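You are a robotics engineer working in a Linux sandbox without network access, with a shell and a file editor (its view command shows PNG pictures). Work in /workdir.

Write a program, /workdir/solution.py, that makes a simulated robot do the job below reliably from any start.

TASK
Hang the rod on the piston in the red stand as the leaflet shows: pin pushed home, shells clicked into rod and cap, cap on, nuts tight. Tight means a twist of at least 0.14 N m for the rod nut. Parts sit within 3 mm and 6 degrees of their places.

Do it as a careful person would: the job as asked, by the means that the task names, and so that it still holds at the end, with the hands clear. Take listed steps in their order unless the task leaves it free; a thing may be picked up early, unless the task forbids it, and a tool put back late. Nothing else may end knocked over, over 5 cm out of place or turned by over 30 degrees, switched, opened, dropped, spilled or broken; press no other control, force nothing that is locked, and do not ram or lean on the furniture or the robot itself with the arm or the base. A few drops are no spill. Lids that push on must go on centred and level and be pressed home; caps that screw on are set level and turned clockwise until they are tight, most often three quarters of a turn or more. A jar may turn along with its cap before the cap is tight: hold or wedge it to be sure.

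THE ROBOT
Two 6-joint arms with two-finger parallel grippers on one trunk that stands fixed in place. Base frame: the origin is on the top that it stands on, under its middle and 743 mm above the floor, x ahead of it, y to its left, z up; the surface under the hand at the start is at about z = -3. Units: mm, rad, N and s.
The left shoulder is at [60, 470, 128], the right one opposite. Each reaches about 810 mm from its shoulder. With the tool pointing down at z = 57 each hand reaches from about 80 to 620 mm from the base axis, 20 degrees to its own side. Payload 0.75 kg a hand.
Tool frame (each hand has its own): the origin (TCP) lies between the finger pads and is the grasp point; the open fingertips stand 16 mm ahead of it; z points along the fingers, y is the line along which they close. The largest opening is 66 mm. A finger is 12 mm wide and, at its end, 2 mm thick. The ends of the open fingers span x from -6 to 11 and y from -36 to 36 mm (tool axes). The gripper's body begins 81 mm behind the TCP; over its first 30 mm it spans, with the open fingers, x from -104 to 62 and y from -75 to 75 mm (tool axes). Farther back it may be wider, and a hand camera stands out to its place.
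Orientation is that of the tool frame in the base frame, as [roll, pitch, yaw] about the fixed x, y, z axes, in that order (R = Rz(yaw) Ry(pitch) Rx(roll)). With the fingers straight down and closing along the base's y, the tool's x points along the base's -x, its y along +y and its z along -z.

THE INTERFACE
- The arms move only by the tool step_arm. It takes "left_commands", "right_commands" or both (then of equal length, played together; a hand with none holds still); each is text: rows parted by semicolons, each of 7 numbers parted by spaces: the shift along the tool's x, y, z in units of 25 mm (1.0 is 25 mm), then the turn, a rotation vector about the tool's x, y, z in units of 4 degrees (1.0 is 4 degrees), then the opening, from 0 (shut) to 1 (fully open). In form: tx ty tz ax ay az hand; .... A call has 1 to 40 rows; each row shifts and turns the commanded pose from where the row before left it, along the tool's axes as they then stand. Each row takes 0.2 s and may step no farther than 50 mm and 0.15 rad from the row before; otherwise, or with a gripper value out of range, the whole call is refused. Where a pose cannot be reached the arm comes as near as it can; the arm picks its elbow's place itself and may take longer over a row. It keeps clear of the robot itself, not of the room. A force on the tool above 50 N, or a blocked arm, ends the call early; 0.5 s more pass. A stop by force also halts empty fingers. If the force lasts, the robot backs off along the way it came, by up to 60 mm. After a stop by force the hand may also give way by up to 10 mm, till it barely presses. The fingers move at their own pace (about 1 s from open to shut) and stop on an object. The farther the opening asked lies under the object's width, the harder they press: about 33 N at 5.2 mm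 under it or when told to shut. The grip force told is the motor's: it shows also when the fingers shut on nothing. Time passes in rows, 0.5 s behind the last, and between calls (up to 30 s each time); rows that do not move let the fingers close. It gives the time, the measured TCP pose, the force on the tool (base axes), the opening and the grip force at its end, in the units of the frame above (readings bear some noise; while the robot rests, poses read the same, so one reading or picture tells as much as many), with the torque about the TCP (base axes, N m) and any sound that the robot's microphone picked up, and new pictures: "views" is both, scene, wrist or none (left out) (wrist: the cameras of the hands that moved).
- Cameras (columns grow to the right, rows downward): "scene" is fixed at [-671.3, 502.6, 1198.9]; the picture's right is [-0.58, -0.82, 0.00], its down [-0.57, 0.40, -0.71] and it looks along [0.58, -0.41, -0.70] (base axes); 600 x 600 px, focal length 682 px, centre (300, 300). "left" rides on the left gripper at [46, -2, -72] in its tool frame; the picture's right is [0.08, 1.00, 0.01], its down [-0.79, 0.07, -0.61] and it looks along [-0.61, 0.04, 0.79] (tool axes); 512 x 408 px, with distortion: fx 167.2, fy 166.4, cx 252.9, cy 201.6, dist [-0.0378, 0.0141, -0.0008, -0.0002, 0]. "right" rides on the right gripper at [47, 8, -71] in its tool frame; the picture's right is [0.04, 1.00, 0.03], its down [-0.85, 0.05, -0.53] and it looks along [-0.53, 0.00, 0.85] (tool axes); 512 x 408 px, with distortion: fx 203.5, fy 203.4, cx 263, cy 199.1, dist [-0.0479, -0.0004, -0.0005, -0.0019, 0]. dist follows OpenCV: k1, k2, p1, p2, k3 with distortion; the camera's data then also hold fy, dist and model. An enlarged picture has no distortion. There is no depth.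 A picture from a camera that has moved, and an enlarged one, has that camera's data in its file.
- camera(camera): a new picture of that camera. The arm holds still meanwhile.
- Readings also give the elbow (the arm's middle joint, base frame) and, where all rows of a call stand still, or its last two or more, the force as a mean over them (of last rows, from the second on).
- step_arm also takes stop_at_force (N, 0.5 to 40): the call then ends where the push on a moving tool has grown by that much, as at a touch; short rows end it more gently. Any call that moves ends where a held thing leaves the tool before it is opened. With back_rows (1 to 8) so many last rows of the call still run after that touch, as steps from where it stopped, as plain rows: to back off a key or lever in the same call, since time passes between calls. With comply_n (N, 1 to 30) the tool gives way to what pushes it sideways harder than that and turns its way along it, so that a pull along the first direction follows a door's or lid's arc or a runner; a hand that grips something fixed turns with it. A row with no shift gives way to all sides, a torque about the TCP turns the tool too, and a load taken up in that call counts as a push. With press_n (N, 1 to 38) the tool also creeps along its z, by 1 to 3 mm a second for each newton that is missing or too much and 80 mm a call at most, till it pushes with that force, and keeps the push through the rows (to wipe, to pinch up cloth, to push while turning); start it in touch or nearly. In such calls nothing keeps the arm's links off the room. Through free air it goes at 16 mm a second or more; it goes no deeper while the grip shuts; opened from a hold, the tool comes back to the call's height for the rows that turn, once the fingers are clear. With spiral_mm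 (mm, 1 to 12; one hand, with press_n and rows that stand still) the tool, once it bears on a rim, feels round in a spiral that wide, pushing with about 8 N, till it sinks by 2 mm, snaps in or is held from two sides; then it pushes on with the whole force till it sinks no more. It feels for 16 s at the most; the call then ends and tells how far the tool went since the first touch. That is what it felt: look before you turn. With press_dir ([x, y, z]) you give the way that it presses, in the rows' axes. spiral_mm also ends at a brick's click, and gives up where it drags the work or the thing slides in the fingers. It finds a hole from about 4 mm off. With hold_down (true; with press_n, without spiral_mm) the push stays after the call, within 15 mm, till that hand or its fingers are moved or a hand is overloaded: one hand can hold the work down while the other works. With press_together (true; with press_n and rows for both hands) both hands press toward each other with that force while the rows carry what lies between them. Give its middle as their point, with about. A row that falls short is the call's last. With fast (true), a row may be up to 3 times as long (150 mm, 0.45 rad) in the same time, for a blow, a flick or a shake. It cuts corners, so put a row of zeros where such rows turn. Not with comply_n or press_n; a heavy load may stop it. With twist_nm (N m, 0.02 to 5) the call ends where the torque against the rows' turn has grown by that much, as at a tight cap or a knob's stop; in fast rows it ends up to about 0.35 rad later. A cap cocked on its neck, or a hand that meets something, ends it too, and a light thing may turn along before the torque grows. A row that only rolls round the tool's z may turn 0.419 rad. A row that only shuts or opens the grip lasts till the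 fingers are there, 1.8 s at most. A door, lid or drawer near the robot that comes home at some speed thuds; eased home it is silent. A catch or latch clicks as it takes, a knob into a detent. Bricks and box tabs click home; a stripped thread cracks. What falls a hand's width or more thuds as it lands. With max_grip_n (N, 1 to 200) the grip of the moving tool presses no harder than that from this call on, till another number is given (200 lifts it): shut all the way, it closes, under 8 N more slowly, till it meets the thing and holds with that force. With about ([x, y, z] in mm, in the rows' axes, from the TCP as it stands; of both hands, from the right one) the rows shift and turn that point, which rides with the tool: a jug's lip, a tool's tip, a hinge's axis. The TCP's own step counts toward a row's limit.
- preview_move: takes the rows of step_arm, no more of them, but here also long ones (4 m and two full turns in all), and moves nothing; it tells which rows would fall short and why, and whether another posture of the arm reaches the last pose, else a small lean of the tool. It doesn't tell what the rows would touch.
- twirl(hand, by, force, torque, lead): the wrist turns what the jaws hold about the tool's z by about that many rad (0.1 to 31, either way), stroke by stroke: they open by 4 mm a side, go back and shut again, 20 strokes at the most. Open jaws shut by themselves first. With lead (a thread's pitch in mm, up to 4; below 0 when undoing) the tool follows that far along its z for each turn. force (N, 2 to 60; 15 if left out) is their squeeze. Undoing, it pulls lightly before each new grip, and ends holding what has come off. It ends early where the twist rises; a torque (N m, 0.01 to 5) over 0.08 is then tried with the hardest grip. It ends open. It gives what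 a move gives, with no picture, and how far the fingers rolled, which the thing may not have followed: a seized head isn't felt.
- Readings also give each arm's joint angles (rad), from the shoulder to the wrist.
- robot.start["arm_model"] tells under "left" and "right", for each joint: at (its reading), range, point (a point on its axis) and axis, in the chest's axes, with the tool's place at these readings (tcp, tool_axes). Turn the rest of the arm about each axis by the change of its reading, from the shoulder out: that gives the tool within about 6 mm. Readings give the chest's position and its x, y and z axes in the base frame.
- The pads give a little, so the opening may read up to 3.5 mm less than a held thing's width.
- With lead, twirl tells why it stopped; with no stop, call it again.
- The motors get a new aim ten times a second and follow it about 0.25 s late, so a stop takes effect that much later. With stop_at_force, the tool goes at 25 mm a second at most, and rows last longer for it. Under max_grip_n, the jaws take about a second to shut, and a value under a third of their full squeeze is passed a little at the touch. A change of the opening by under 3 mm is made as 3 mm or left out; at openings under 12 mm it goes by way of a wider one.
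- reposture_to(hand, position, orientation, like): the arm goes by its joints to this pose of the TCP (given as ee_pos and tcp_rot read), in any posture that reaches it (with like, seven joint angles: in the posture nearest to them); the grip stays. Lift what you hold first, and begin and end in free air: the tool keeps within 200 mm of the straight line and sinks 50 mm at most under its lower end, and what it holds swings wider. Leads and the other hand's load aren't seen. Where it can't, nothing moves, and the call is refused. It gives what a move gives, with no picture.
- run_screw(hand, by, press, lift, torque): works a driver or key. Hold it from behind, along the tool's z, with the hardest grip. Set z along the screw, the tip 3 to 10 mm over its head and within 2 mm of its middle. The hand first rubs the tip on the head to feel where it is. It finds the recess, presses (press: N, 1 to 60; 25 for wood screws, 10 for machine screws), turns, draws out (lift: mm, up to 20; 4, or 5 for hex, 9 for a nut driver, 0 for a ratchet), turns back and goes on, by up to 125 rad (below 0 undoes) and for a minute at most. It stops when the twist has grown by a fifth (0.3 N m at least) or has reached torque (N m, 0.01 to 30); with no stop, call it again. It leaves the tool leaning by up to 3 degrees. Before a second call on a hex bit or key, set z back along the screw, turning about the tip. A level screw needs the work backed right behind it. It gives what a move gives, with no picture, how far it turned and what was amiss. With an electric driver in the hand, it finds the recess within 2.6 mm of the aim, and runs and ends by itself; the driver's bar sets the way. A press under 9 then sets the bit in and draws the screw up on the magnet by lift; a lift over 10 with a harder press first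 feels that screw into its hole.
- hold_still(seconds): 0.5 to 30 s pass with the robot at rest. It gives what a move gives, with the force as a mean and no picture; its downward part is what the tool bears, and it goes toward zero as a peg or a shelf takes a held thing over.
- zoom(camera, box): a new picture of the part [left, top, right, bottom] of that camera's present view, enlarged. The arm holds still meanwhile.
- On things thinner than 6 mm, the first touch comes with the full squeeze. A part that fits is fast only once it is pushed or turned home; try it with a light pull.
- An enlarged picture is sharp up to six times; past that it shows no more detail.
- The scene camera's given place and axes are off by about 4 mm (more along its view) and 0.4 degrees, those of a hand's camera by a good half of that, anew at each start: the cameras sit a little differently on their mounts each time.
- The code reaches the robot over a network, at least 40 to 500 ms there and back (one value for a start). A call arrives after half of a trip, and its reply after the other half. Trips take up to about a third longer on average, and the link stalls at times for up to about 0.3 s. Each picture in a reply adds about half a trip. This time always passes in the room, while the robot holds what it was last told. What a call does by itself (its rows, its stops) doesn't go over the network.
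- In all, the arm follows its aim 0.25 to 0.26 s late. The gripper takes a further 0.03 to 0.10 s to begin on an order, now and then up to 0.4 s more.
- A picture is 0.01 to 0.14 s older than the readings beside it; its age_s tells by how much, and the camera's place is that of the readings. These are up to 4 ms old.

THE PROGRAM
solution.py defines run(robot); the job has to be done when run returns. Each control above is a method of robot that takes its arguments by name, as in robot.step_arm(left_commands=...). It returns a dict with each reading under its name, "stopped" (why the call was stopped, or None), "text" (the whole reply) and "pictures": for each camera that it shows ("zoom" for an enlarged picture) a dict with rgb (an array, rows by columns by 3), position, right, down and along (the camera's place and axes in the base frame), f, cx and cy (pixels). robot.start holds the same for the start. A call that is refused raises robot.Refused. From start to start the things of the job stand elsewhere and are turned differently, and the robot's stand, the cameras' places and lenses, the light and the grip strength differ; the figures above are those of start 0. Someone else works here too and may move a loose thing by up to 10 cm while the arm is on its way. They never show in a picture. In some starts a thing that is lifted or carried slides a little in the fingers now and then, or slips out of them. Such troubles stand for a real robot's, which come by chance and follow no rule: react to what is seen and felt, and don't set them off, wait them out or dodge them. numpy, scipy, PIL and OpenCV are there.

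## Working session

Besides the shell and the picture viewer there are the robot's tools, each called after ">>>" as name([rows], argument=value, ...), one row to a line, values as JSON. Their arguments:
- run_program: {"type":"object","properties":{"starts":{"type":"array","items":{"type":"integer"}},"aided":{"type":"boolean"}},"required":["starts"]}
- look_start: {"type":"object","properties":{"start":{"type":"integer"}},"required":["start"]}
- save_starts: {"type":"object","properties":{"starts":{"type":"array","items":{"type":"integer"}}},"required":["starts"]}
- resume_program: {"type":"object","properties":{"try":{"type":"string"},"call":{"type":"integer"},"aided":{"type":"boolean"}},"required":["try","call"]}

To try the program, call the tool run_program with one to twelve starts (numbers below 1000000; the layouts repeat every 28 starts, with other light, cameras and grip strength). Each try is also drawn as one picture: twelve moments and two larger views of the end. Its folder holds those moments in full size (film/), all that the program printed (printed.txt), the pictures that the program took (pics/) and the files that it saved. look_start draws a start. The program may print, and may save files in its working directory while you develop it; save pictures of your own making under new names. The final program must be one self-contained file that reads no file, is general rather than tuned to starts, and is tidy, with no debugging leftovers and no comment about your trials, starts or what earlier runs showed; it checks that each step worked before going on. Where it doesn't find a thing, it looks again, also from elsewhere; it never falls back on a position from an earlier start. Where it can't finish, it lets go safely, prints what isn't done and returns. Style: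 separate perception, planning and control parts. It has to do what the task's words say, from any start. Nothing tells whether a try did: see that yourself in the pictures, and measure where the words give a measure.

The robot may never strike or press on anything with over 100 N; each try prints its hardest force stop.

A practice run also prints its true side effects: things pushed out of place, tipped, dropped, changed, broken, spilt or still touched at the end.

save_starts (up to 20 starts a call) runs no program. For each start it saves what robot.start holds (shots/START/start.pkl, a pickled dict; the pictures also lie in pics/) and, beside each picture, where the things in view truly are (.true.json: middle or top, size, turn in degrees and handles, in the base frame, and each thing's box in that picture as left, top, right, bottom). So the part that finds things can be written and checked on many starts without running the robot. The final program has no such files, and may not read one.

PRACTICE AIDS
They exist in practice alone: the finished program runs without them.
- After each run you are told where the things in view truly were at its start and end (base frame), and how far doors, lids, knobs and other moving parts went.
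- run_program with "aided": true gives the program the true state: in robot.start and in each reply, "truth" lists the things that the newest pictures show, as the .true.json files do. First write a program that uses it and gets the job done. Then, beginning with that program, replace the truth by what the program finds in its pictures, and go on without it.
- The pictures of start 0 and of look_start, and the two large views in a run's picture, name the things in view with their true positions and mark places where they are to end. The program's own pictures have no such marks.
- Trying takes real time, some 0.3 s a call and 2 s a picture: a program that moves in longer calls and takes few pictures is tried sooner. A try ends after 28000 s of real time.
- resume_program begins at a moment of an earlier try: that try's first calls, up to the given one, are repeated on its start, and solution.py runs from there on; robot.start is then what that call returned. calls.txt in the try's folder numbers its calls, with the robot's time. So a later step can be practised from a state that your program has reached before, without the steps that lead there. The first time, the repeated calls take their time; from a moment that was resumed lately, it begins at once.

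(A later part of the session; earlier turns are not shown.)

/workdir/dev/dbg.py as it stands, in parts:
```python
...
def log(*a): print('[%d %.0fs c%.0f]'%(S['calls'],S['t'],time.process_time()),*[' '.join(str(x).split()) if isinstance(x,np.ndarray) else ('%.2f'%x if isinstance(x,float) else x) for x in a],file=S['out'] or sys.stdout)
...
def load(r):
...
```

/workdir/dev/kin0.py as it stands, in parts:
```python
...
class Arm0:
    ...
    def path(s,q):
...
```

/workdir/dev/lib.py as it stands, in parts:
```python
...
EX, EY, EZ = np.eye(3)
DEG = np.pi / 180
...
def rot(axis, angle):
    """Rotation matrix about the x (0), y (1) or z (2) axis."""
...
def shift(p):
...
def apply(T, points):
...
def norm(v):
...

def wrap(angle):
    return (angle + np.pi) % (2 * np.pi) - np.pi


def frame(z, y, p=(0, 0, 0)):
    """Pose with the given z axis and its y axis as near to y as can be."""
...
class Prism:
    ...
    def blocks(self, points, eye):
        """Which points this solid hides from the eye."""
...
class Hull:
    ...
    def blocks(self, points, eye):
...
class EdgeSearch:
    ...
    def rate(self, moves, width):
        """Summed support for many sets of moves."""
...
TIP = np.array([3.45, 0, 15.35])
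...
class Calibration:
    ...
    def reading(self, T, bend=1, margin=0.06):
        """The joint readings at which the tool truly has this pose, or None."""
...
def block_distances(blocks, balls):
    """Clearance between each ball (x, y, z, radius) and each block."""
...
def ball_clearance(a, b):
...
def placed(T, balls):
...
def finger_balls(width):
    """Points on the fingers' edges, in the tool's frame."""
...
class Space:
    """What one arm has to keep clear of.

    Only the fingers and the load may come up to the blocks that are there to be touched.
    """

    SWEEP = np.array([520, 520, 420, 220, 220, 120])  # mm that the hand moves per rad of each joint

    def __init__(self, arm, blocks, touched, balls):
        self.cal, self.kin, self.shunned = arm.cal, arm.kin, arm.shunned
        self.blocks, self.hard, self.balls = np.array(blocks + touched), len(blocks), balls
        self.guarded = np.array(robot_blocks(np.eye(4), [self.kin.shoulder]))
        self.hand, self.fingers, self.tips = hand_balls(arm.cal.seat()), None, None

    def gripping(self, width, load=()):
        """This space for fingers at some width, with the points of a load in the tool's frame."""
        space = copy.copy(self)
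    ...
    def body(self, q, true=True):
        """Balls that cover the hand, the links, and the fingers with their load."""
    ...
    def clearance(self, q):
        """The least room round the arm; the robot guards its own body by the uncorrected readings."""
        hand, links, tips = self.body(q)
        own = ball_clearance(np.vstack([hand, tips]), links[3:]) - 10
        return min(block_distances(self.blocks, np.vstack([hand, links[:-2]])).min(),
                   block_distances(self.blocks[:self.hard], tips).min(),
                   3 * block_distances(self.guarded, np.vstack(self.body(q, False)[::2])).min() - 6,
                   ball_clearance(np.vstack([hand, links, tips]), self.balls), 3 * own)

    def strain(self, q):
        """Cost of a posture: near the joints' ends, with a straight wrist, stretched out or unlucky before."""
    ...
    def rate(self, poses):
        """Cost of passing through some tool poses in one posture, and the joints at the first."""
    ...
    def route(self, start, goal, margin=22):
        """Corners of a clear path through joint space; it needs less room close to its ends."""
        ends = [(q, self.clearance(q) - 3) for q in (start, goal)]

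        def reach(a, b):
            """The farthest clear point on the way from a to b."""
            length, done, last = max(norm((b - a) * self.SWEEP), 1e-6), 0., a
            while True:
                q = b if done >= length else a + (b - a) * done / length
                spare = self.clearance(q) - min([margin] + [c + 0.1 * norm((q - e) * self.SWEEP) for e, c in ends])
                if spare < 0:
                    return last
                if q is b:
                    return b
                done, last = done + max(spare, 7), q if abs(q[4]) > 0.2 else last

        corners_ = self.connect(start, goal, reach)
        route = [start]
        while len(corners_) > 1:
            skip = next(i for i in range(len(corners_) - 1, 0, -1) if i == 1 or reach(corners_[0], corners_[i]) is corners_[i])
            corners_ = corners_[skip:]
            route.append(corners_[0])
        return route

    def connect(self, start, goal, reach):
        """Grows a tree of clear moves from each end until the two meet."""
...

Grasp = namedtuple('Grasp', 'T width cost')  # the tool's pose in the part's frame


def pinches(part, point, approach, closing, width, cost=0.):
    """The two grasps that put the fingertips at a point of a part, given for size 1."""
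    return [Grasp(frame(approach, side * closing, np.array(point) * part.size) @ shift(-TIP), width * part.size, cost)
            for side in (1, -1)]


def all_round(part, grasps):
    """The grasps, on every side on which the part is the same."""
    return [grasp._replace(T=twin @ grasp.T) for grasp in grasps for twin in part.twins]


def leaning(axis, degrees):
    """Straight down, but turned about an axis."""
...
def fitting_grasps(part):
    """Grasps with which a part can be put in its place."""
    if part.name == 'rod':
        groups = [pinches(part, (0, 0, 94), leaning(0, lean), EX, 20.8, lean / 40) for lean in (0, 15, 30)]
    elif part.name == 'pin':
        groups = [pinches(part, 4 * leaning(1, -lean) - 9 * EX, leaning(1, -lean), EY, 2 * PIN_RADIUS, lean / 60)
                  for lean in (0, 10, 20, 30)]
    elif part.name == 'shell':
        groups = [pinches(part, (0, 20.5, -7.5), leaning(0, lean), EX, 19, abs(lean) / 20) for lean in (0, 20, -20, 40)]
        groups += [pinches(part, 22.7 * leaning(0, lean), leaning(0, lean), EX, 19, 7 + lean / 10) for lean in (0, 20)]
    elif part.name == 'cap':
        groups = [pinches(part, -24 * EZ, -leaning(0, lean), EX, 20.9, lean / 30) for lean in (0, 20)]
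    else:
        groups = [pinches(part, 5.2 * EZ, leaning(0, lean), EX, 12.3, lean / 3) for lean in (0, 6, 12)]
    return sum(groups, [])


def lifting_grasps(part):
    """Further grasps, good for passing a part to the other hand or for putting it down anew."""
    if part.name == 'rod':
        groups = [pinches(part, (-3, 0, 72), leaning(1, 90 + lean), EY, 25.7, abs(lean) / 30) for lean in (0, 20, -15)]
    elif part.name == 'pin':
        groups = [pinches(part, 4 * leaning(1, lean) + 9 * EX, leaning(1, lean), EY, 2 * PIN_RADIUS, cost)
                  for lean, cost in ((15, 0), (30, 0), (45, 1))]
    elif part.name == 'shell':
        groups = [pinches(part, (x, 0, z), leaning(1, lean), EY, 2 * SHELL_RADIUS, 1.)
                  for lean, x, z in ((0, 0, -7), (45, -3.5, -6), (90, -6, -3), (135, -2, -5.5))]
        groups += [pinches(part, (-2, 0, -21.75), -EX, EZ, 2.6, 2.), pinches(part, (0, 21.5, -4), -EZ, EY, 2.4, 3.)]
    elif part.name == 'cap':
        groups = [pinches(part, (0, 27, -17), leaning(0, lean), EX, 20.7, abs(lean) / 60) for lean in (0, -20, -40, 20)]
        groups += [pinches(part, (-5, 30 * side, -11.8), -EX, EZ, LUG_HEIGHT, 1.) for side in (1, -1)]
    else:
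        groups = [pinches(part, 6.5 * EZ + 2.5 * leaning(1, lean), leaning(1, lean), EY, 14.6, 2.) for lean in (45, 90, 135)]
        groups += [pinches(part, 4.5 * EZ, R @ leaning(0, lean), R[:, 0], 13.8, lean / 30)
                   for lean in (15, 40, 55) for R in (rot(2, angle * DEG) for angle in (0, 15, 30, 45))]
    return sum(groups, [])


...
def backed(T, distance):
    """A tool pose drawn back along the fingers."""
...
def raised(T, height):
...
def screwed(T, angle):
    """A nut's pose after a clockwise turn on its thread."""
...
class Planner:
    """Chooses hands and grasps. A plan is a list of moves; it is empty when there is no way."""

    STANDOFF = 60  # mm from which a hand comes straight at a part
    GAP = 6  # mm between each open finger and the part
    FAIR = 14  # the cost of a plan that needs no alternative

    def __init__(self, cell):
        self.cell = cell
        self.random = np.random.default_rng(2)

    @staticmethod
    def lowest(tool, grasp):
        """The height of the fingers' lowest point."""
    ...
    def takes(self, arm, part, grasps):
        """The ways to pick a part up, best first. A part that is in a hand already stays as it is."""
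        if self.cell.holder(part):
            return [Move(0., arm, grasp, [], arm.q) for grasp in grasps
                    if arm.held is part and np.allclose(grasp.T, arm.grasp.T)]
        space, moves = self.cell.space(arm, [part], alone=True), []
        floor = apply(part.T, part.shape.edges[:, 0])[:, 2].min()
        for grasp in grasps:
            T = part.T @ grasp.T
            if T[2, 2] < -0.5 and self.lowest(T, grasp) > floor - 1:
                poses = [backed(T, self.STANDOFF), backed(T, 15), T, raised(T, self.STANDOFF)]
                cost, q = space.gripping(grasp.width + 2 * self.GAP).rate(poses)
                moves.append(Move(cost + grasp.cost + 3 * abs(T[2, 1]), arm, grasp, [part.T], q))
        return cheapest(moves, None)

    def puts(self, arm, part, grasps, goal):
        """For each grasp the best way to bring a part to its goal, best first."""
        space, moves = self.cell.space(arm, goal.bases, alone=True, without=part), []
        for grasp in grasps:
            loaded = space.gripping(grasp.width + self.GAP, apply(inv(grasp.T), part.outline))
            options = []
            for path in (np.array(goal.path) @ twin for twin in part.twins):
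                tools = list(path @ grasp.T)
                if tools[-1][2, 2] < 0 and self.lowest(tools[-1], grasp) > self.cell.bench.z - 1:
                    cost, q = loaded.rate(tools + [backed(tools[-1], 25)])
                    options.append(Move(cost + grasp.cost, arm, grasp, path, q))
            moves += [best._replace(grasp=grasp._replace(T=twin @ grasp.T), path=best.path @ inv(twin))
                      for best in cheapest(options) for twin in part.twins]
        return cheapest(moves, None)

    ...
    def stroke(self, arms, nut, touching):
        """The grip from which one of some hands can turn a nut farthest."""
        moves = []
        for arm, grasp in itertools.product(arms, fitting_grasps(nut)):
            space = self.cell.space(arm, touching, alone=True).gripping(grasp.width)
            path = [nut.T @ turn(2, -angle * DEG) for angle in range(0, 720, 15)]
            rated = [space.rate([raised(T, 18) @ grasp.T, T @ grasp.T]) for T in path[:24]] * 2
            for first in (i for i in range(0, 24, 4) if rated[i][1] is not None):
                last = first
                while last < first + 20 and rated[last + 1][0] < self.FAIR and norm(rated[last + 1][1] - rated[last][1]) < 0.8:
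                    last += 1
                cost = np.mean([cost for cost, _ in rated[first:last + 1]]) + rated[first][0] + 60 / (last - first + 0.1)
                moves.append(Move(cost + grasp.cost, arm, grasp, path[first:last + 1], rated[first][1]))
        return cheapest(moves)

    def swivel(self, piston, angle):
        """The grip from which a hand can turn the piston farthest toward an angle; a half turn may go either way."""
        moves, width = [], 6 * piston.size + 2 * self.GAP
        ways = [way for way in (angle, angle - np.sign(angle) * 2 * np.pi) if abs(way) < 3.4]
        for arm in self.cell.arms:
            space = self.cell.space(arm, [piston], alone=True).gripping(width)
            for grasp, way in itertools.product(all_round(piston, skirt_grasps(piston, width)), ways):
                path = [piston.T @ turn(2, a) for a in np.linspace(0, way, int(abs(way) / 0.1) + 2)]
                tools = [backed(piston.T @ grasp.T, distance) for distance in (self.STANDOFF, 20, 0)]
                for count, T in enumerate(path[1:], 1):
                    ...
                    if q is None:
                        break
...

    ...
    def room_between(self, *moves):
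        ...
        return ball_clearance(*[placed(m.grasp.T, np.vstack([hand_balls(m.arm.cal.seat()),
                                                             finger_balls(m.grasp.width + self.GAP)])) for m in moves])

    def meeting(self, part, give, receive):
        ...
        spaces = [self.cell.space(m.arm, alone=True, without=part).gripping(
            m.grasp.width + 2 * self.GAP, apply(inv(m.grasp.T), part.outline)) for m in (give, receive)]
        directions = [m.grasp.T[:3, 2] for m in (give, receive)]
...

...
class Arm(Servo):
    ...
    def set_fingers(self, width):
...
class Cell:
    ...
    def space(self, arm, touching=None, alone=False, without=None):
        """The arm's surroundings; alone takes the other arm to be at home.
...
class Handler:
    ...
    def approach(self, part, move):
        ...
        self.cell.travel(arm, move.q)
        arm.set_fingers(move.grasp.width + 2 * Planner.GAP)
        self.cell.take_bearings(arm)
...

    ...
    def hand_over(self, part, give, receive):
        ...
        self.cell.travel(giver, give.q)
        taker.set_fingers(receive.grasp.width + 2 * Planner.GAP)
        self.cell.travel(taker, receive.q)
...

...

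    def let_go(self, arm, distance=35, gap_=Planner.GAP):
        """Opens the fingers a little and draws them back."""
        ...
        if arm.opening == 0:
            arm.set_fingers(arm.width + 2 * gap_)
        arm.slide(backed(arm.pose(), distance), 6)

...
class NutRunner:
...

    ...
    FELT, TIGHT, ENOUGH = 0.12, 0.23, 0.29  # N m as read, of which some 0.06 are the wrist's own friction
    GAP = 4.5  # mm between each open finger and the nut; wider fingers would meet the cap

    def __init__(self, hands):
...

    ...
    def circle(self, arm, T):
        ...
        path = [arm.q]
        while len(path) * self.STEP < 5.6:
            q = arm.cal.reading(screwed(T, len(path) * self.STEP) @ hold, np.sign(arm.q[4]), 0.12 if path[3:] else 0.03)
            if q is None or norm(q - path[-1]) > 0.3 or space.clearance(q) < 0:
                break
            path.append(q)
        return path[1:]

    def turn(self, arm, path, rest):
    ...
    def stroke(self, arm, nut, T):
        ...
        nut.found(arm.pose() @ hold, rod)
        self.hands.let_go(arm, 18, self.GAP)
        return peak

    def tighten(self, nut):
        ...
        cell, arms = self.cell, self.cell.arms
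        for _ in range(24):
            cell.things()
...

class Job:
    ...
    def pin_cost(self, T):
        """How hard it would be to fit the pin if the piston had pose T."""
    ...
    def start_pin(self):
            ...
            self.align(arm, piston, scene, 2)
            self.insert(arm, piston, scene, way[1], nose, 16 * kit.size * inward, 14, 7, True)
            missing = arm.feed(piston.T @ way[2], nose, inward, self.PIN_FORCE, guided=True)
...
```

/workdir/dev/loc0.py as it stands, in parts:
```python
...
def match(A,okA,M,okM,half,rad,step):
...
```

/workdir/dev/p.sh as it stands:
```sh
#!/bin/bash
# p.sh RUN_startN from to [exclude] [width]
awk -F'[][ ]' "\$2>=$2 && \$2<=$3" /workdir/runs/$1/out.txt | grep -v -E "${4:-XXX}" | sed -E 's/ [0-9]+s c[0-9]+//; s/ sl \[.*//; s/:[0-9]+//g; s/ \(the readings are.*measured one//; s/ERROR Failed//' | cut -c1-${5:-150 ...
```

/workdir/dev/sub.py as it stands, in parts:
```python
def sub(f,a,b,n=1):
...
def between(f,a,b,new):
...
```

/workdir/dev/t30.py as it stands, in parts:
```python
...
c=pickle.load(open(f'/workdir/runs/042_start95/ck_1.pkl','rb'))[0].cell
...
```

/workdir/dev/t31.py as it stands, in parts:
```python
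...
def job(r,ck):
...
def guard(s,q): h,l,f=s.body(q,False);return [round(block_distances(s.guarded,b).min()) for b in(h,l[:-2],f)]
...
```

```bash
cd /workdir/dev; export PYTHONPATH=.:$PYTHONPATH; python3 t29.py 044_start100 r 640 650 | head; python3 t29.py 044_start87 r 645 654 | head; ./p.sh 044_start99 600 770 'travel|TRUTH' 130 | grep -v "^.....\? fit" | head -90
```

```text
643 12 [ 1.36  0.5   0.85 -0.01  1.7   0.21] [167.  25. 232.] g 132 116 154 own 20 
644 11 [ 1.4   0.66  0.57 -0.12  1.95  1.47] [168.  25. 231.] g 131 112 161 own 10 
645 4 [ 1.4   0.66  0.56 -0.12  1.96  1.47] [168.  25. 231.] g 131 112 161 own 9 
646 3 [ 1.4   0.66  0.56 -0.11  1.95  1.47] [167.  25. 231.] g 131 112 160 own 9 
648 4 [ 1.4   0.66  0.56 -0.11  1.95  1.47] [167.  26. 231.] g 131 112 160 own 9 
649 4 [ 1.4   0.66  0.56 -0.11  1.95  1.47] [166.  27. 233.] g 131 112 160 own 9 
650 3 [ 1.4   0.66  0.56 -0.11  1.95  1.47] [166.  27. 233.] g 131 112 160 own 9 
648 12 [ 1.37  0.56  0.83 -0.07  1.55  0.27] [182.  62. 212.] g 143 114 161 own 26 
649 9 [ 1.42  0.82  0.34 -0.22  1.93  1.33] [182.  62. 211.] g 141 110 168 own 10 
650 4 [ 1.42  0.85  0.29 -0.22  1.96  1.32] [182.  62. 211.] g 141 110 167 own 9 
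651 3 [ 1.42  0.85  0.28 -0.21  1.96  1.32] [181.  62. 212.] g 141 110 166 own 9 
653 4 [ 1.42  0.87  0.23 -0.21  1.99  1.32] [180.  62. 216.] g 141 110 166 own 8 
654 4 [ 1.42  0.87  0.21 -0.21  2.    1.32] [179.  60. 220.] g 141 110 167 own 7 
[600] settle right 4 err [ 0.66 -0.69 -0.24] deg 0.27
[606] settle right 6 err [0.11 0.03 0.09] deg 0.48
[607] grip nut right dw -0.10
[618] align nut in rod [ 2.46 -29.13 165.07 -0.96 -0.13 179.26] w 12.20
[628] settle right 9 err [ 0.05 -0. 0.13] deg 0.20
[631] align nut in rod [ 0.08 -30.35 159.31 0.76 -0.2 -180.01] w 12.20
[631] settle right 0 err [ 0.07 -0.04 -0.23] deg 0.50
[637] push right 6 missing 3.72 e 6.00 err [0.09 0.15 3.72] deg 0.37 F [1.1, 2.8, 12.8]
[640] align nut in rod [ 0.05 -26.89 157.41 0.22 1.33 179.74] w 12.20
[640] ('the nut does not go onto its stud') require < start_nut < <lambda> < attempt
[654] align nut in rod [ -0.64 -31.35 166.49 0.95 -0.69 120.12] w 12.20
[662] settle right 7 err [0.6 0.12 0.14] deg 0.21
[665] align nut in rod [ 0.41 -30.02 159.73 0.12 -0.09 119.87] w 12.20
[666] settle right 1 err [-0.01 -0.13 0.2 ] deg 0.12
[672] push right 6 missing 2.71 e 6.00 err [-0.01 -0.14 2.71] deg 0.21 F [-0.9, 0.6, 8.6]
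[675] align nut in rod [ 0.05 -30.31 155.27 0.18 -0.07 119.79] w 12.20
[681] stroke peak 0.10 9 8 8
[684] nutlook h 6.23 yaw 2.49 rod [ 1.41 -0.08 0.09]
[684] DONE first nut on
[684] CHECKPOINT 9 call 684
[696] settle right 3 err [ 0.35 -0.7 -0.14] deg 0.07
[700] settle right 4 err [-0.3 0.2 -0.12] deg 0.39
[701] grip nut right dw -0.10
[712] align nut in rod [ 0.14 29.14 167.13 0.23 -1.53 -179.82] w 12.20
[715] settle right 2 err [0.05 0.02 0.27] deg 0.18
[718] align nut in rod [ 0.27 30.94 159.87 -0.27 -0.33 -179.9 ] w 12.20
[719] settle right 1 err [ 0.27 -0.15 0.22] deg 0.38
[726] push right 7 missing 1.67 e 6.00 err [0.07 0.9 1.67] deg 0.63 F [0.9, 4.2, 12.6]
[729] align nut in rod [ -0.44 31.59 155.82 -0.97 0.45 -179.9 ] w 12.20
[729] ('the nut does not go onto its stud') require < start_nut < <lambda> < attempt
[743] align nut in rod [ -0.06 31.09 168.16 -1.19 -0.13 -120.99] w 12.20
[746] settle right 2 err [-0.18 0.06 -0.02] deg 0.24
[749] align nut in rod [ 0.04 30.41 159.44 0.2 0.05 -120.07] w 12.20
[749] settle right 0 err [ 0.03 -0.09 -0.11] deg 0.18
[755] push right 6 missing 3.30 e 6.00 err [-0.08 -0.7 3.3 ] deg 0.23 F [-2.2, -8.1, 4.2]
[758] align nut in rod [ -0.3 22.84 157.07 1.97 2.86 -120.11] w 12.20
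[758] ('the nut does not go onto its stud') require < start_nut < <lambda> < attempt
```

```bash
cd /workdir; grep -h ERROR runs/0{34,36,37,42,43,44}_*/out.txt | sed -E "s/^\[[^]]*\] ERROR //; s/\) [a-z_]+:[0-9]+.*//; s/row [0-9]+//; s/(left|right) //g" | cut -c1-110 | sort | uniq -c | sort -rn | head -40; ls runs | sed 's/_.*//' | uniq -c | tail -14; grep -c "nut on$" runs/0{36,37,42,43,44}_*/out.txt | awk -F: '{s+=$2} END{print s}'; df -h /workdir | tail -1
```

```text
     48 Failed('the arm cannot move straight there'
     25 Failed('the arm stopped: out of reach'
     15 Failed('the robot refused reposture_to: it found no way there; nothing moved'
     15 Failed('a step keeps failing'
     12 Failed('the pin is not where it should be'
     11 Failed('the pin does not go home'
     11 Failed('the arm stopped: stopped in  (hand): the held thing the tool; the commanded pose is now the measured o
     11 Failed('no hand can bring the nut to its place'
     10 Failed('the shell is not where it should be'
     10 Failed('the nut does not go onto its stud'
      9 Failed('no hand can bring the pin to its place'
      8 Failed('the piston does not turn'
      8 Failed('no hand can bring the shell to its place'
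      8 Failed('no hand can bring the cap to its place'
      7 Failed('the pin was not found'
      6 Failed('the piston was not found'
      6 Failed('the cap was not found'
      6 Failed('the arm stopped: stopped in  (hand): the arm was blocked; the commanded pose is now the measured one'
      5 Failed('the piston is not where it should be'
      5 Failed('the arm stopped: stopped in  (hand): the force on the tool passed its limit at 50 N (the readings are 
      4 Failed('the rod does not stand straight'
      2 Failed('the nut is not where it should be'
      2 Failed('the cap is not where it should be'
      2 Failed('the arm stopped: stopped in  (hand): the force on the tool passed its limit at 59 N (the readings are 
      2 Failed('the arm stopped: stopped in  (hand): the force on the tool passed its limit at 53 N (the readings are 
      2 Failed('the arm finds no clear way'
      1 Failed('the pin catches on the piston'
      1 Failed('the fingers did not close well on the pin'
      1 Failed('the fingers did not close well on the nut'
      1 Failed('the arm stopped: stopped in  (hand): the force on the tool passed its limit at 56 N (the readings are 
      1 Failed('the arm stopped: stopped in  (hand): the force on the tool passed its limit at 54 N (the readings are 
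      4 030
      1 031
      1 032
      8 033
     12 034
      2 036
     10 037
      1 038
      3 039
      1 040
      2 041
     12 042
      1 043
     12 044
56
/dev/vda        252G   25G   57G  31% /grep: runs/043_*/out.txt: No such file or directory
grep: runs/043_*/out.txt: No such file or directory
```

```bash
cd /workdir/dev; export PYTHONPATH=.:$PYTHONPATH; sed -n '/^def stand_solids/,/^def /p;/^def piston_solids/,/^def /p' ../src/13_parts.py; grep -n "MAST" ../src/1*.py | head; cat > /tmp/a.py <<'E'
import json,glob,numpy as np
for n in range(28):
    fs=glob.glob(f'/workdir/shots/{n}/**/*scene*.true.json',recursive=True)
    if not fs: continue
    L=json.load(open(fs[0]));L=L if isinstance(L,list) else L.get('things',L)
    P=[t for t in L if t['name'].endswith('piston')]
    near=[(t['name'].split()[-1],[round(v) for v in t['centre'][:2]]) for t in L if np.hypot(*t['centre'][:2])<125 and t['name'].split()[-1] in('nut','shell','cap','pin','rod')]
    print(n,[round(v) for v in P[0]['centre'][:2]] if P else None,near)
E
python3 /tmp/a.py; ls ../runs/044_start96/pics | wc -l; grep -E "^\[(53[0-9]|54[0-5]) " ../runs/044_start96/out.txt | cut -c1-170
```

```text
def stand_solids():
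    """The stand, from the bench up."""
    jaw = [(49.8, 91.7), (49.8, 109.5), (16.7, 109.5), (13.7, 106.5), (13.7, 97.6)]
    return [Prism(2, (1.4, 10.55), oblong(-54.7, 54.7, -74.6, 74.6)),
            Prism(2, (11.3, 22.8), arc(46.3), arc(38.9))] + both_sides(lambda s: [
                Prism(0, (-12, 12), [(s * y, z) for y, z in jaw]),
                Prism(2, (11.3, 109.5), oblong(-11.8, 11.8, 49.9 * s, 61.65 * s)),
                *[Prism(2, (13.4, 17.7), hexagon(5.05, (x, 63.7 * s))) for x in (-43.8, 43.8)]])


def piston_solids():
def piston_solids():
    """The piston's bosses and skirt, placed like the stand."""
    return both_sides(lambda s: [
        Prism(0, (11.7 * s, BOSS_FACE * s), mirrored([(20.85, 27.2), (20.85, 51.7), (11.05, 58.35)]),
              arc(10.75, centre=(0, BORE_HEIGHT))),
        Prism(2, (27.2, 65.7), arc(37.9, 37.5 * s, 142.5 * s) + arc(33.7, 142.5 * s, 37.5 * s))])


def circlip_solids():
../src/13_parts.py:113:MAST = Shape(Prism(2, (0, 500), arc(18)))
../src/13_parts.py:114:MAST_POSE = frame([-156, 0, 470], EY, [0, 0, 100])
../src/13_parts.py:115:MAST_FOOT = Shape(Prism(2, (0, 1), arc(55.3)), Prism(2, (1, 45), arc(50)), box_solid((-34, -34, 45), (34, 34, 64.5)),
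0 None []
1 [377, 69] []
2 None []
3 [178, 32] []
4 [181, -12] []
5 None []
7 [161, 18] []
8 [176, 16] []
9 [140, -14] []
10 [158, 24] []
11 [142, -80] []
12 [176, 11] [('nut', [47, -100])]
13 [180, 38] []
14 [158, -49] []
15 [151, -28] []
16 None []
17 [157, -18] []
18 [172, 19] [('nut', [94, 30])]
19 None [('cap', [25, -118])]
20 None [('shell', [80, -75])]
21 None []
22 [182, -7] []
23 [173, -7] []
24 [175, 20] []
25 [171, -10] []
26 [165, 22] []
27 [182, 3] []
486
[531 980s c305] fit79 test nut sc 0.53 [140, 116, 116] [-0.18 0.23 -0.07 0.02 0.54 -2.59] sl [0.22 0.2 0.31]
[531 980s c305] fit80 test nut sc 0.53 [140, 116, 116] [-0.01 0.01 -0.01 0.03 0.02 0.01] sl [0.22 0.21 0.31]
[531 980s c305] REFOUND nut [76.48 -6.28 1.75] [-0.01 -0. 1. ]
[533 1031s c362] travel right [ 1.32 0.13 2.46 2.26 0.51 -2.64] [ 90. -64. 47.]
[538 1033s c362] fit81 sight nut sc 0.51 [114, 140, 116] [ 0.13 0.2 0.2 -0.35 0.05 -1.26] sl [0.17 0.21 0.35]
[542 1037s c362] fit82 sight nut sc 0.51 [115, 141, 116] [-0.06 0.06 0.06 -0.31 0.14 -0.01] sl [0.21 0.22 0.31]
[544 1041s c362] settle right 1 err [ 0.18 -4.36 0.06] deg 0.39
[545 1042s c362]   >> step_arm right hand out of reach, approached as far as the arm can: row 1 (row 1: the arm would meet the robot's body; short by 4.0 mm and 0.0 rad)
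[545 1042s c362] ERROR Failed('the right arm stopped: out of reach') check:1708 < send:1701 < follow:1716 < settle:1792 < close_on:2271 < pick:2294 < acquire:2333 < reloc
[545 1042s c362]    TRUTH rod[ 1 -1 78] y0 t1 pin[0 0 3] y-90 t90 cap[  1  -2 150] y0 t179 shell[  1  -2 122] y-179 t1 shell[  1  -2 146] y-180 t179
```

```bash
cd /workdir/dev; export PYTHONPATH=.:$PYTHONPATH; cat > /tmp/a.py <<'E'
from dbg import *
import re
seen={}
for d in sorted(glob.glob('/workdir/runs/0[2-4]*_start*/log.pkl')):
    r=d.split('/')[-2];m=re.match(r'\d+_start(\d+)$',r)
    if not m: continue
    n=int(m.group(1))
    try: L=load(r)
    except Exception: continue
    if L[0][3].get('t',0)>0: continue
    A=[]
    for name,i,k,x in L[:70]:
        for t in x.get('truth') or []:
            if not any(t['name']==o['name'] and norm(np.subtract(t['centre'],o['centre']))<5 for o in A): A.append(t)
    if not A: continue
    P=[t for t in A if t['name'].endswith('piston')]
    near=[(t['name'].split()[-1],*[round(v) for v in t['centre'][:2]]) for t in A if np.hypot(*t['centre'][:2])<125 and t['name'].split()[-1] in('nut','shell','cap','pin','rod')]
    seen.setdefault(n%28,[]).append((n,[round(v) for v in P[0]['centre'][:2]] if P else None,near))
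for l in sorted(seen):
    if any(x[2] for x in seen[l]): print(l,*[(x[0],x[2]) for x in seen[l]])
print({l:seen[l][0][1] for l in sorted(seen)})
E
python3 /tmp/a.py | cut -c1-900
```

```text
12 (40, [('nut', 77, -7), ('nut', 47, -100)]) (68, [('nut', 77, -7), ('nut', 47, -100)]) (68, [('nut', 77, -7), ('nut', 47, -100)]) (96, [('nut', 77, -7), ('nut', 47, -100)])
18 (46, [('nut', 94, 30)]) (74, [('nut', 94, 30)]) (74, [('nut', 94, 30)])
19 (75, [('cap', 25, -118)]) (75, [('cap', 25, -118)])
20 (48, [('shell', 80, -75)]) (76, [('shell', 80, -75)]) (76, [('shell', 80, -75)]) (104, [('shell', 80, -75)]) (104, [('shell', 80, -75)])
{0: [162, -22], 1: [377, 69], 2: [175, 22], 3: [178, 32], 4: [181, -12], 5: [161, -3], 7: [161, 18], 8: [176, 16], 9: [140, -14], 10: [158, 24], 11: [142, -80], 12: [176, 11], 13: [180, 38], 14: [158, -49], 15: [151, -28], 16: [164, -8], 17: [157, -18], 18: [172, 19], 19: [153, -26], 20: [120, 3], 21: [133, -64], 22: [182, -7], 23: [173, -7], 24: [175, 20], 25: [171, -10], 26: [165, 22], 27: [182, 3]}
```

```bash
cd /workdir/dev; export PYTHONPATH=.:$PYTHONPATH; cat > /tmp/a.py <<'E'
from t31 import *
j=job('044_start96',8);c=j.cell;nut=min(j.kit.nuts,key=lambda n:abs(n.T[1,3]));print(nut.T[:3,3],c.foot[:3,3],j.kit.stand.T[:3,3],j.kit.size)
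for a in c.arms:
  for gap_ in (6,3):
    s=c.space(a,[nut],alone=True).gripping(13.8+2*gap_);res=[]
    for lean in range(0,71,5):
      for az in np.arange(0,360,10):
        for side in (1,-1):
          for tilt in (0,12,-12):
            R=rot(2,az*DEG)@rot(1,tilt*DEG)
            T=frame(R@leaning(0,lean),side*R[:,0],apply(nut.T,4.5*EZ))@shift(-TIP)
            if block_distances(s.blocks,placed(T,s.hand)).min()<0: continue
            cost,q=s.rate([backed(T,60),backed(T,15),T,raised(T,60)])
            if q is not None:
                q=a.cal.reading(T,np.sign(q[4]));res.append((round(cost,1),lean,int(az),side,tilt,guard(s,q),round(s.clearance(q)),(a.kin.fk(q)-T)[:3,3].round()))
    res.sort(key=lambda r:r[0]);print(a.hand,gap_)
    for r in res[:4]+[r for r in res if r[4]==0][:5]: print('  ',*r)
E
python3 /tmp/a.py; cat t30.py
```

```text
[76.77 -6.36 -4.56] [-0.23 -0.12 -0.43] [175.43  12.35  -4.11] 1.0558318103770963
left 6
   6.2 0 60 -1 12 [7, 44, 2] 0 [-1. -1.  0.]
   6.2 0 240 1 -12 [7, 44, 2] 0 [-1. -1.  0.]
   14.2 5 100 -1 -12 [5, 49, 5] 1 [-2. -1. -0.]
   25.5 5 60 -1 12 [13, 52, 5] 4 [-1. -2.  0.]
left 3
   5.0 0 60 -1 12 [7, 44, 3] 2 [-1. -1.  0.]
   5.0 0 240 1 -12 [7, 44, 3] 2 [-1. -1.  0.]
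   14.2 5 100 -1 -12 [5, 49, 5] 1 [-2. -1. -0.]
   22.8 0 100 -1 -12 [4, 40, 1] -2 [-2. -1. -1.]
right 6
   5.2 0 60 -1 12 [5, 43, 3] 1 [ 3. -1. -2.]
   5.2 0 240 1 -12 [5, 43, 3] 1 [ 3. -1. -2.]
   8.1 50 0 -1 12 [30, 82, 3] 1 [-4.  1. -1.]
   8.2 0 100 -1 -12 [2, 39, 2] 0 [ 1. -1. -2.]
right 3
   5.1 0 60 -1 12 [5, 43, 2] 1 [ 3. -1. -2.]
   5.1 0 240 1 -12 [5, 43, 2] 1 [ 3. -1. -2.]
   6.8 0 50 -1 12 [4, 46, 2] 0 [ 3. -1. -2.]
   6.8 0 230 1 -12 [4, 46, 2] 0 [ 3. -1. -2.]
from dbg import *
c=pickle.load(open(f'/workdir/runs/042_start95/ck_1.pkl','rb'))[0].cell
G=np.array(robot_blocks(np.eye(4),[]))
def base(w): return np.array([(x,s*(w/2+y),z,2.) for s in(1,-1) for x in(-28,0,29) for y in (5,27) for z in(-65,-75)])
ok=[]
for d in sorted(glob.glob('/workdir/runs/03[3-7]*/')+glob.glob('/workdir/runs/04[24]*/')):
    r=d.split('/')[-2];seen=0
    for n,i,k,x in load(r):
        if n!='step_arm': continue
        a=c.arms['right_commands' in k];T=a.kin.read_pose(x);bad='meet the robot' in x['text']
        if norm(T[:2,3])>170 and not bad: continue
        q=a.kin.read(x);lk=link_balls(a.kin.chain(q)[1],T);w=x[a.hand+'_width'];fb=finger_balls(w);D=block_distances(G,placed(T,fb));j=np.unravel_index(D.argmin(),D.shape);DL=block_distances(G,lk)
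        v=[D.min(),block_distances(G,placed(T,base(w))).min(),DL.min()]
        if bad:
            seen+=1
            if seen<3 and '042' not in r:print(r,i,np.round(v),fb[j[0]].round(),j[1],placed(T,fb)[j[0],:3].round(),'link',DL.min(1).argmin())
        else: ok.append((*v,r,i,fb[j[0],2],j[1]))
for col in range(3):
    S_={};[S_.setdefault(o[3],o) for o in sorted(ok,key=lambda o:o[col])];print(col,[(o[3][:3]+o[3][9:],round(float(o[col]),1),*((int(o[5]),int(o[6])) if col==0 else ())) for o in list(S_.values())[:9]])
```

```bash
cd /workdir/dev; export PYTHONPATH=.:$PYTHONPATH; cat > /tmp/a.py <<'E'
from t31 import *
j=job('044_start96',8);c=j.cell;nut=min(j.kit.nuts,key=lambda n:abs(n.T[1,3]))
for a in c.arms:
  for gap_ in (3,):
    s=c.space(a,[nut],alone=True).gripping(13.8+2*gap_);res=[]
    for lean in range(0,76,5):
      for az in np.arange(0,360,5):
        for side in (1,-1):
          for tilt in (0,12,-12,22,-22):
            R=rot(2,az*DEG)@rot(1,tilt*DEG)
            T=frame(R@leaning(0,lean),side*R[:,0],apply(nut.T,5*EZ))@shift(-TIP)
            if min(block_distances(s.blocks,placed(T,s.hand)).min(),block_distances(s.blocks[:s.hard],placed(T,s.tips)).min())<2: continue
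            cost,q=s.rate([backed(T,60),backed(T,15),T,raised(T,60)])
            if q is not None and s.strain(q)<8:
                q=a.cal.reading(T,np.sign(q[4]));g=guard(s,q);h,l,t=s.body(q);true=min(block_distances(s.blocks,h).min(),block_distances(s.blocks[:s.hard],t).min())
                res.append((-round(min(min(g),true+2),1),round(cost,1),lean,int(az),side,tilt,g,round(true),round(s.strain(q),1),(a.kin.fk(q)-T)[:3,3].round()))
    res.sort(key=lambda r:r[0]);print(a.hand,gap_)
    for r in res[:4]+[r for r in res if abs(r[5])==12][:4]+[r for r in res if r[5]==0][:4]: print('  ',*r)
E
python3 /tmp/a.py; python3 t30.py | cut -c1-250
```

```text
left 3
   -7 5.0 0 70 -1 22 [14, 51, 7] 5 0.2 [-0. -1.  1.]
   -7 5.0 0 250 1 -22 [14, 51, 7] 5 0.2 [-0. -1.  1.]
   -7 35.2 30 135 1 22 [8, 66, 7] 5 23.2 [-0. -0.  0.]
   -6 16.2 0 65 -1 22 [16, 54, 6] 5 0.2 [-0. -1.  1.]
   -6 25.5 5 60 -1 12 [13, 52, 6] 4 0.2 [-1. -2.  0.]
   -5.5 26.5 5 65 -1 12 [6, 51, 7] 3 0.1 [-1. -1.  0.]
   -4 3.6 0 65 -1 12 [6, 43, 4] 3 0.1 [-1. -1.  0.]
   -4 3.6 0 245 1 -12 [6, 43, 4] 3 0.1 [-1. -1.  0.]
right 3
   -9.0 4.4 40 350 1 22 [21, 81, 9] 7 2.4 [-3.  0. -1.]
   -7.5 4.9 25 55 1 -22 [8, 70, 16] 6 2.0 [-2. -1. -2.]
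   -7 5.1 0 70 -1 22 [12, 49, 7] 5 0.1 [ 3. -1. -1.]
   -7 2.9 0 75 -1 22 [8, 46, 7] 5 0.1 [ 3. -1. -1.]
   -6.5 24.9 5 65 -1 12 [8, 49, 7] 4 0.1 [ 2. -1. -2.]
   -6 24.1 5 60 -1 12 [14, 51, 6] 5 0.1 [ 2. -1. -2.]
   -5.3 6.5 50 0 -1 12 [30, 82, 6] 3 1.1 [-4.  1. -1.]
   -5 19.4 5 55 -1 12 [14, 52, 5] 4 0.1 [ 2. -1. -2.]
   -1 123.7 50 5 -1 0 [26, 77, 1] 4 2.0 [-2. -0. -3.]
033_start37 255 [ 2. 28. 77.] [ 10. -14.   8.   0.] 0 [ 49. -19.  44.] link 0
033_start37 267 [ 2. 29. 79.] [ 10. -14.   8.   0.] 0 [ 48. -20.  45.] link 0
034_start73 422 [28. 26. 15.] [ 28.  28. -55.   3.] 2 [ 62. -13. 103.] link 3
034_start73 426 [27. 25. 15.] [ 28.  34. -55.   3.] 2 [ 61.  -7. 104.] link 3
044_start101 201 [ 5. 16. 62.] [-19. -13. -30.   2.] 0 [53. 18. 47.] link 0
044_start101 216 [ 4. 15. 61.] [-15. -12. -19.   1.] 0 [55.  6. 46.] link 0
044_start96 545 [ 7. 34. 90.] [-11.  26.  -9.   1.] 0 [ 50. -29.  27.] link 0
044_start96 571 [ 7. 32. 89.] [-11.  26.  -9.   1.] 0 [ 51. -27.  25.] link 0
044_start98 216 [14. 16.  8.] [-27. -37. -55.   3.] 2 [ 39. -29. 104.] link 4
044_start98 226 [13. 18.  8.] [-27. -37. -55.   3.] 2 [ 36. -27. 110.] link 4
0 [('03337', 1.7, 8, 0), ('03781', 1.9, -55, 1), ('044101', 2.2, -30, 0), ('04289', 3.1, -19, 0), ('03473', 3.6, -30, 0), ('03461', 3.7, -42, 1), ('03435', 4.2, -42, 1), ('04498', 4.8, -9, 1), ('03475', 5.3, -42, 0)]
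1 [('03781', 6.6), ('044101', 10.4), ('04484', 11.7), ('03475', 11.9), ('03775', 12.0), ('03328', 12.5), ('04499', 12.9), ('04294', 12.9), ('03471', 13.7)]
2 [('04498', 7.7), ('03473', 15.1), ('03330', 21.3), ('04291', 29.2), ('04496', 31.9), ('03467', 32.0), ('04287', 33.3), ('04284', 36.2), ('03471', 37.6)]
```

```bash
cd /workdir/dev; export PYTHONPATH=.:$PYTHONPATH; cat sub.py build.sh; cat > /tmp/b.py <<'E'
from t31 import *
import re
seen=set()
for d in sorted(glob.glob('/workdir/runs/04[24]_start*/ck_1.pkl')+glob.glob('/workdir/runs/03[679]_start*/ck_1.pkl'),reverse=True):
    r=d.split('/')[-2];n=int(re.search(r'start(\d+)',r).group(1))
    if n in seen or n%28 not in (0,5,9,11,14,15,16,17,19,20,21,10,7): continue
    try:
        j=job(r,1);k=j.kit
        for a in j.cell.arms: a.shunned=[]
        print(n,n%28,k.piston.T[:2,3].round(),'%.2f'%k.size,*['%.1f'%j.pin_cost(k.piston.T@t) for t in k.stand.twins]);seen.add(n)
    except Exception as e: pass
E
python3 /tmp/b.py
```

```text
def sub(f,a,b,n=1):
    f='/workdir/src/'+f if '/' not in f else f
    import glob;f=glob.glob(f+'*')[0];s=open(f).read();assert s.count(a)>=1,(f,a);assert n==0 or s.count(a)==n,(f,a,s.count(a));open(f,'w').write(s.replace(a,b))
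def between(f,a,b,new):
    import glob;f=glob.glob('/workdir/src/'+f+'*')[0];s=open(f).read();i=s.index(a);j=s.index(b,i) if b else len(s);open(f,'w').write(s[:i]+new+s[j:])
#!/bin/bash
# usage: build.sh [experiment.py]  -> dev/lib.py (all of src) and solution.py (lib + optional experiment)
cd /workdir; python3 - "$@" <<'P'
import glob,sys
t='\n\n\n'.join(open(f).read().strip('\n') for f in sorted(glob.glob('src/*.py')))+'\n'
open('dev/lib.py','w').write(t)
if len(sys.argv)>1: t='import sys;sys.path.insert(0,"/workdir/dev")\nfrom lib import *\n'+''.join(open(f).read() for f in sys.argv[1:])
open('solution.py','w').write(t)
P
99 15 [156. -28.] 1.00 5.6 1.9
98 14 [157. -52.] 1.04 5.3 1.7
95 11 [141. -80.] 0.97 3.1 1.8
93 9 [137. -15.] 1.05 inf 1.7
84 0 [158. -21.] 0.97 5.8 1.8
104 20 [118.   3.] 1.08 inf 1.8
101 17 [159. -17.] 0.98 7.8 1.9
100 16 [165.  -8.] 1.06 4.9 2.8
94 10 [161.  22.] 0.97 6.0 2.4
91 7 [161.  16.] 1.02 4.1 1.9
89 5 [160.  -4.] 0.99 4.9 3.8
76 20 [118.   3.] 1.08 inf 1.9
37 9 [137. -14.] 1.05 inf 1.6
```

```bash
cd /workdir/dev; export PYTHONPATH=.:$PYTHONPATH; cat > /tmp/p.py <<'E'
from sub import *
sub('00','''def wrap(angle):
    return (angle + np.pi) % (2 * np.pi) - np.pi


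''','')
sub('22','''        own = ball_clearance(np.vstack([hand, tips]), links[3:]) - 10
        return min(block_distances(self.blocks, np.vstack([hand, links[:-2]])).min(),
                   block_distances(self.blocks[:self.hard], tips).min(),
                   3 * block_distances(self.guarded, np.vstack(self.body(q, False)[::2])).min() - 6,
                   ball_clearance(np.vstack([hand, links, tips]), self.balls), 3 * own)
''','''        guarded = np.vstack([balls + [0, 0, 0, more] for balls, more in zip(self.body(q, False), self.GUARD)])
        return min(block_distances(self.blocks, np.vstack([hand, links[:-2]])).min(),
                   block_distances(self.blocks[:self.hard], tips).min(),
                   ball_clearance(np.vstack([hand, links, tips]), self.balls),
                   3 * block_distances(self.guarded, guarded).min(),
                   3 * (ball_clearance(np.vstack([hand, tips]), links[3:]) - 10))
''')
sub('22','''per rad of each joint
''','''per rad of each joint
    GUARD = (2, 14, 4.5)  # mm that the robot keeps between its body and the hand, the links and the fingers
''')
sub('22','''            skip = next(i for i in range(len(corners_) - 1, 0, -1) if i == 1 or reach(corners_[0], corners_[i]) is corners_[i])
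            corners_ = corners_[skip:]
            route.append(corners_[0])
''','''            skip = next(i for i in range(len(ahead) - 1, 0, -1) if i == 1 or reach(ahead[0], ahead[i]) is ahead[i])
            ahead = ahead[skip:]
            route.append(ahead[0])
''')
sub('22','''        corners_ = self.connect(start, goal, reach)
        route = [start]
        while len(corners_) > 1:
''','''        route, ahead = [start], self.connect(start, goal, reach)
        while len(ahead) > 1:
''')
sub('23','''Grasp = namedtuple('Grasp', 'T width cost')  # the tool's pose in the part's frame
''','''# T: the tool's pose in the part's frame; spare: mm between each open finger and the part
Grasp = namedtuple('Grasp', 'T width cost spare')
SPARE = 6
''')
between('23','def pinches','def all_round','''def pinches(part, point, approach, closing, width, cost=0., spare=SPARE):
    """The two grasps that put the fingertips at a point of a part, given for size 1."""
    return [Grasp(frame(approach, side * closing, np.array(point) * part.size) @ shift(-TIP),
                  width * part.size, cost, spare) for side in (1, -1)]


''')
sub('23','''12.3, lean / 3) for lean in (0, 6, 12)]''','''12.3, lean / 3, 4.5) for lean in range(0, 25, 6)]''')
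sub('23','''        groups += [pinches(part, 4.5 * EZ, R @ leaning(0, lean), R[:, 0], 13.8, lean / 30)
                   for lean in (15, 40, 55) for R in (rot(2, angle * DEG) for angle in (0, 15, 30, 45))]
''','''        for angle, lean, tilt in itertools.product((0, 15, 30, 45), (0, 20, 40, 55), (0, 20, -20)):
            R, cramped = rot(2, angle * DEG) @ rot(1, tilt * DEG), abs(tilt) / 20
            groups.append(pinches(part, 4.8 * EZ, R @ leaning(0, lean), R[:, 0], 13.8 + cramped,
                                  0.5 + lean / 40 + 2 * cramped, 5 - 2.5 * cramped))
''')
sub('24','''    GAP = 6  # mm between each open finger and the part
''','')
sub('24','space.gripping(grasp.width + 2 * self.GAP).rate','space.gripping(grasp.width + 2 * grasp.spare).rate')
sub('24','space.gripping(grasp.width + self.GAP, ','space.gripping(grasp.width + grasp.spare, ')
sub('24','6 * piston.size + 2 * self.GAP','6 * piston.size + 2 * SPARE')
sub('24','finger_balls(m.grasp.width + self.GAP)','finger_balls(m.grasp.width + SPARE)')
sub('24','m.grasp.width + 2 * self.GAP, apply','m.grasp.width + 2 * SPARE, apply')
sub('34','move.grasp.width + 2 * Planner.GAP','move.grasp.width + 2 * move.grasp.spare')
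sub('34','receive.grasp.width + 2 * Planner.GAP','receive.grasp.width + 2 * receive.grasp.spare')
sub('34','distance=35, gap_=Planner.GAP','distance=35')
sub('34','arm.set_fingers(arm.width + 2 * gap_)','arm.set_fingers(arm.width + 2 * (arm.grasp.spare if arm.grasp else SPARE))')
sub('35','''    GAP = 4.5  # mm between each open finger and the nut; wider fingers would meet the cap
''','')
sub('35','let_go(arm, 18, self.GAP)','let_go(arm, Planner.LIFT)')
sub('35','grasp.width + 2 * self.GAP','grasp.width + 2 * grasp.spare')
sub('35','range(24)','range(48)')
sub('24','''    FAIR = 14 ''','''    LIFT = 18  # mm by which the fingers leave a nut between two strokes
    FAIR = 14 ''')
sub('24','space.rate([raised(T, 18) @ grasp.T, T @ grasp.T])','space.rate([backed(T @ grasp.T, self.LIFT), T @ grasp.T])')
between('35','''        while len(path) * self.STEP < 5.6:''','''        return path[1:]''','''        while len(path) * self.STEP < 5.6:
            tool, margin = screwed(T, len(path) * self.STEP) @ hold, 0.12 if path[3:] else 0.03
            q, lifted = (arm.cal.reading(backed(tool, d), np.sign(arm.q[4]), margin) for d in (0, Planner.LIFT + 4))
            if q is None or lifted is None or norm(q - path[-1]) > 0.3 or space.clearance(q) < 0:
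                break
            path.append(q)
''')
sub('36','16 * kit.size * inward','14 * kit.size * inward')
E
python3 /tmp/p.py; ./build.sh dev/e11.py; grep -n "GAP" ../src/*; python3 /tmp/b.py; python3 t31.py 2>&1 | head -40; python3 lint.py | head
```

```text
99 15 [156. -28.] 1.00 5.6 2.1
98 14 [157. -52.] 1.04 5.3 2.0
95 11 [141. -80.] 0.97 3.1 1.8
93 9 [137. -15.] 1.05 inf 2.1
84 0 [158. -21.] 0.97 5.8 2.2
104 20 [118.   3.] 1.08 inf 2.1
101 17 [159. -17.] 0.98 7.8 2.3
100 16 [165.  -8.] 1.06 4.9 3.0
94 10 [161.  22.] 0.97 6.0 2.6
91 7 [161.  16.] 1.02 4.6 2.2
89 5 [160.  -4.] 0.99 4.9 3.8
76 20 [118.   3.] 1.08 inf 2.2
37 9 [137. -14.] 1.05 inf 2.0
Traceback (most recent call last):
  File "/workdir/dev/t31.py", line 6, in <module>
    j=job('044_start96',8);c=j.cell;nut=min(j.kit.nuts,key=lambda n:abs(n.T[1,3]))
  File "/workdir/dev/t31.py", line 3, in job
    o=pickle.load(open(f'/workdir/runs/{r}/ck_{ck}.pkl','rb'))[0];j=Job.__new__(Job);j.cell=o.cell;j.facing=o.facing;j.kit=o.kit;j.hands=Handler(j.cell);j.planner,j.scout,j.runner=j.hands.planner,j.hands.scout,NutRunner(j.hands);return j
      ~~~~~~~~~~~^^^^^^^^^^^^^^^^^^^^^^^^^^^^^^^^^^^^^^^^^^^^^
TypeError: Grasp.__new__() missing 1 required positional argument: 'spare'
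undefined side top
undefined x top
undefined z top
undefined y top
unused local tilt poses
unused local T residuals
unused local V residuals
unused local normals __init__
unused local points blocks
unused local eye blocks
```

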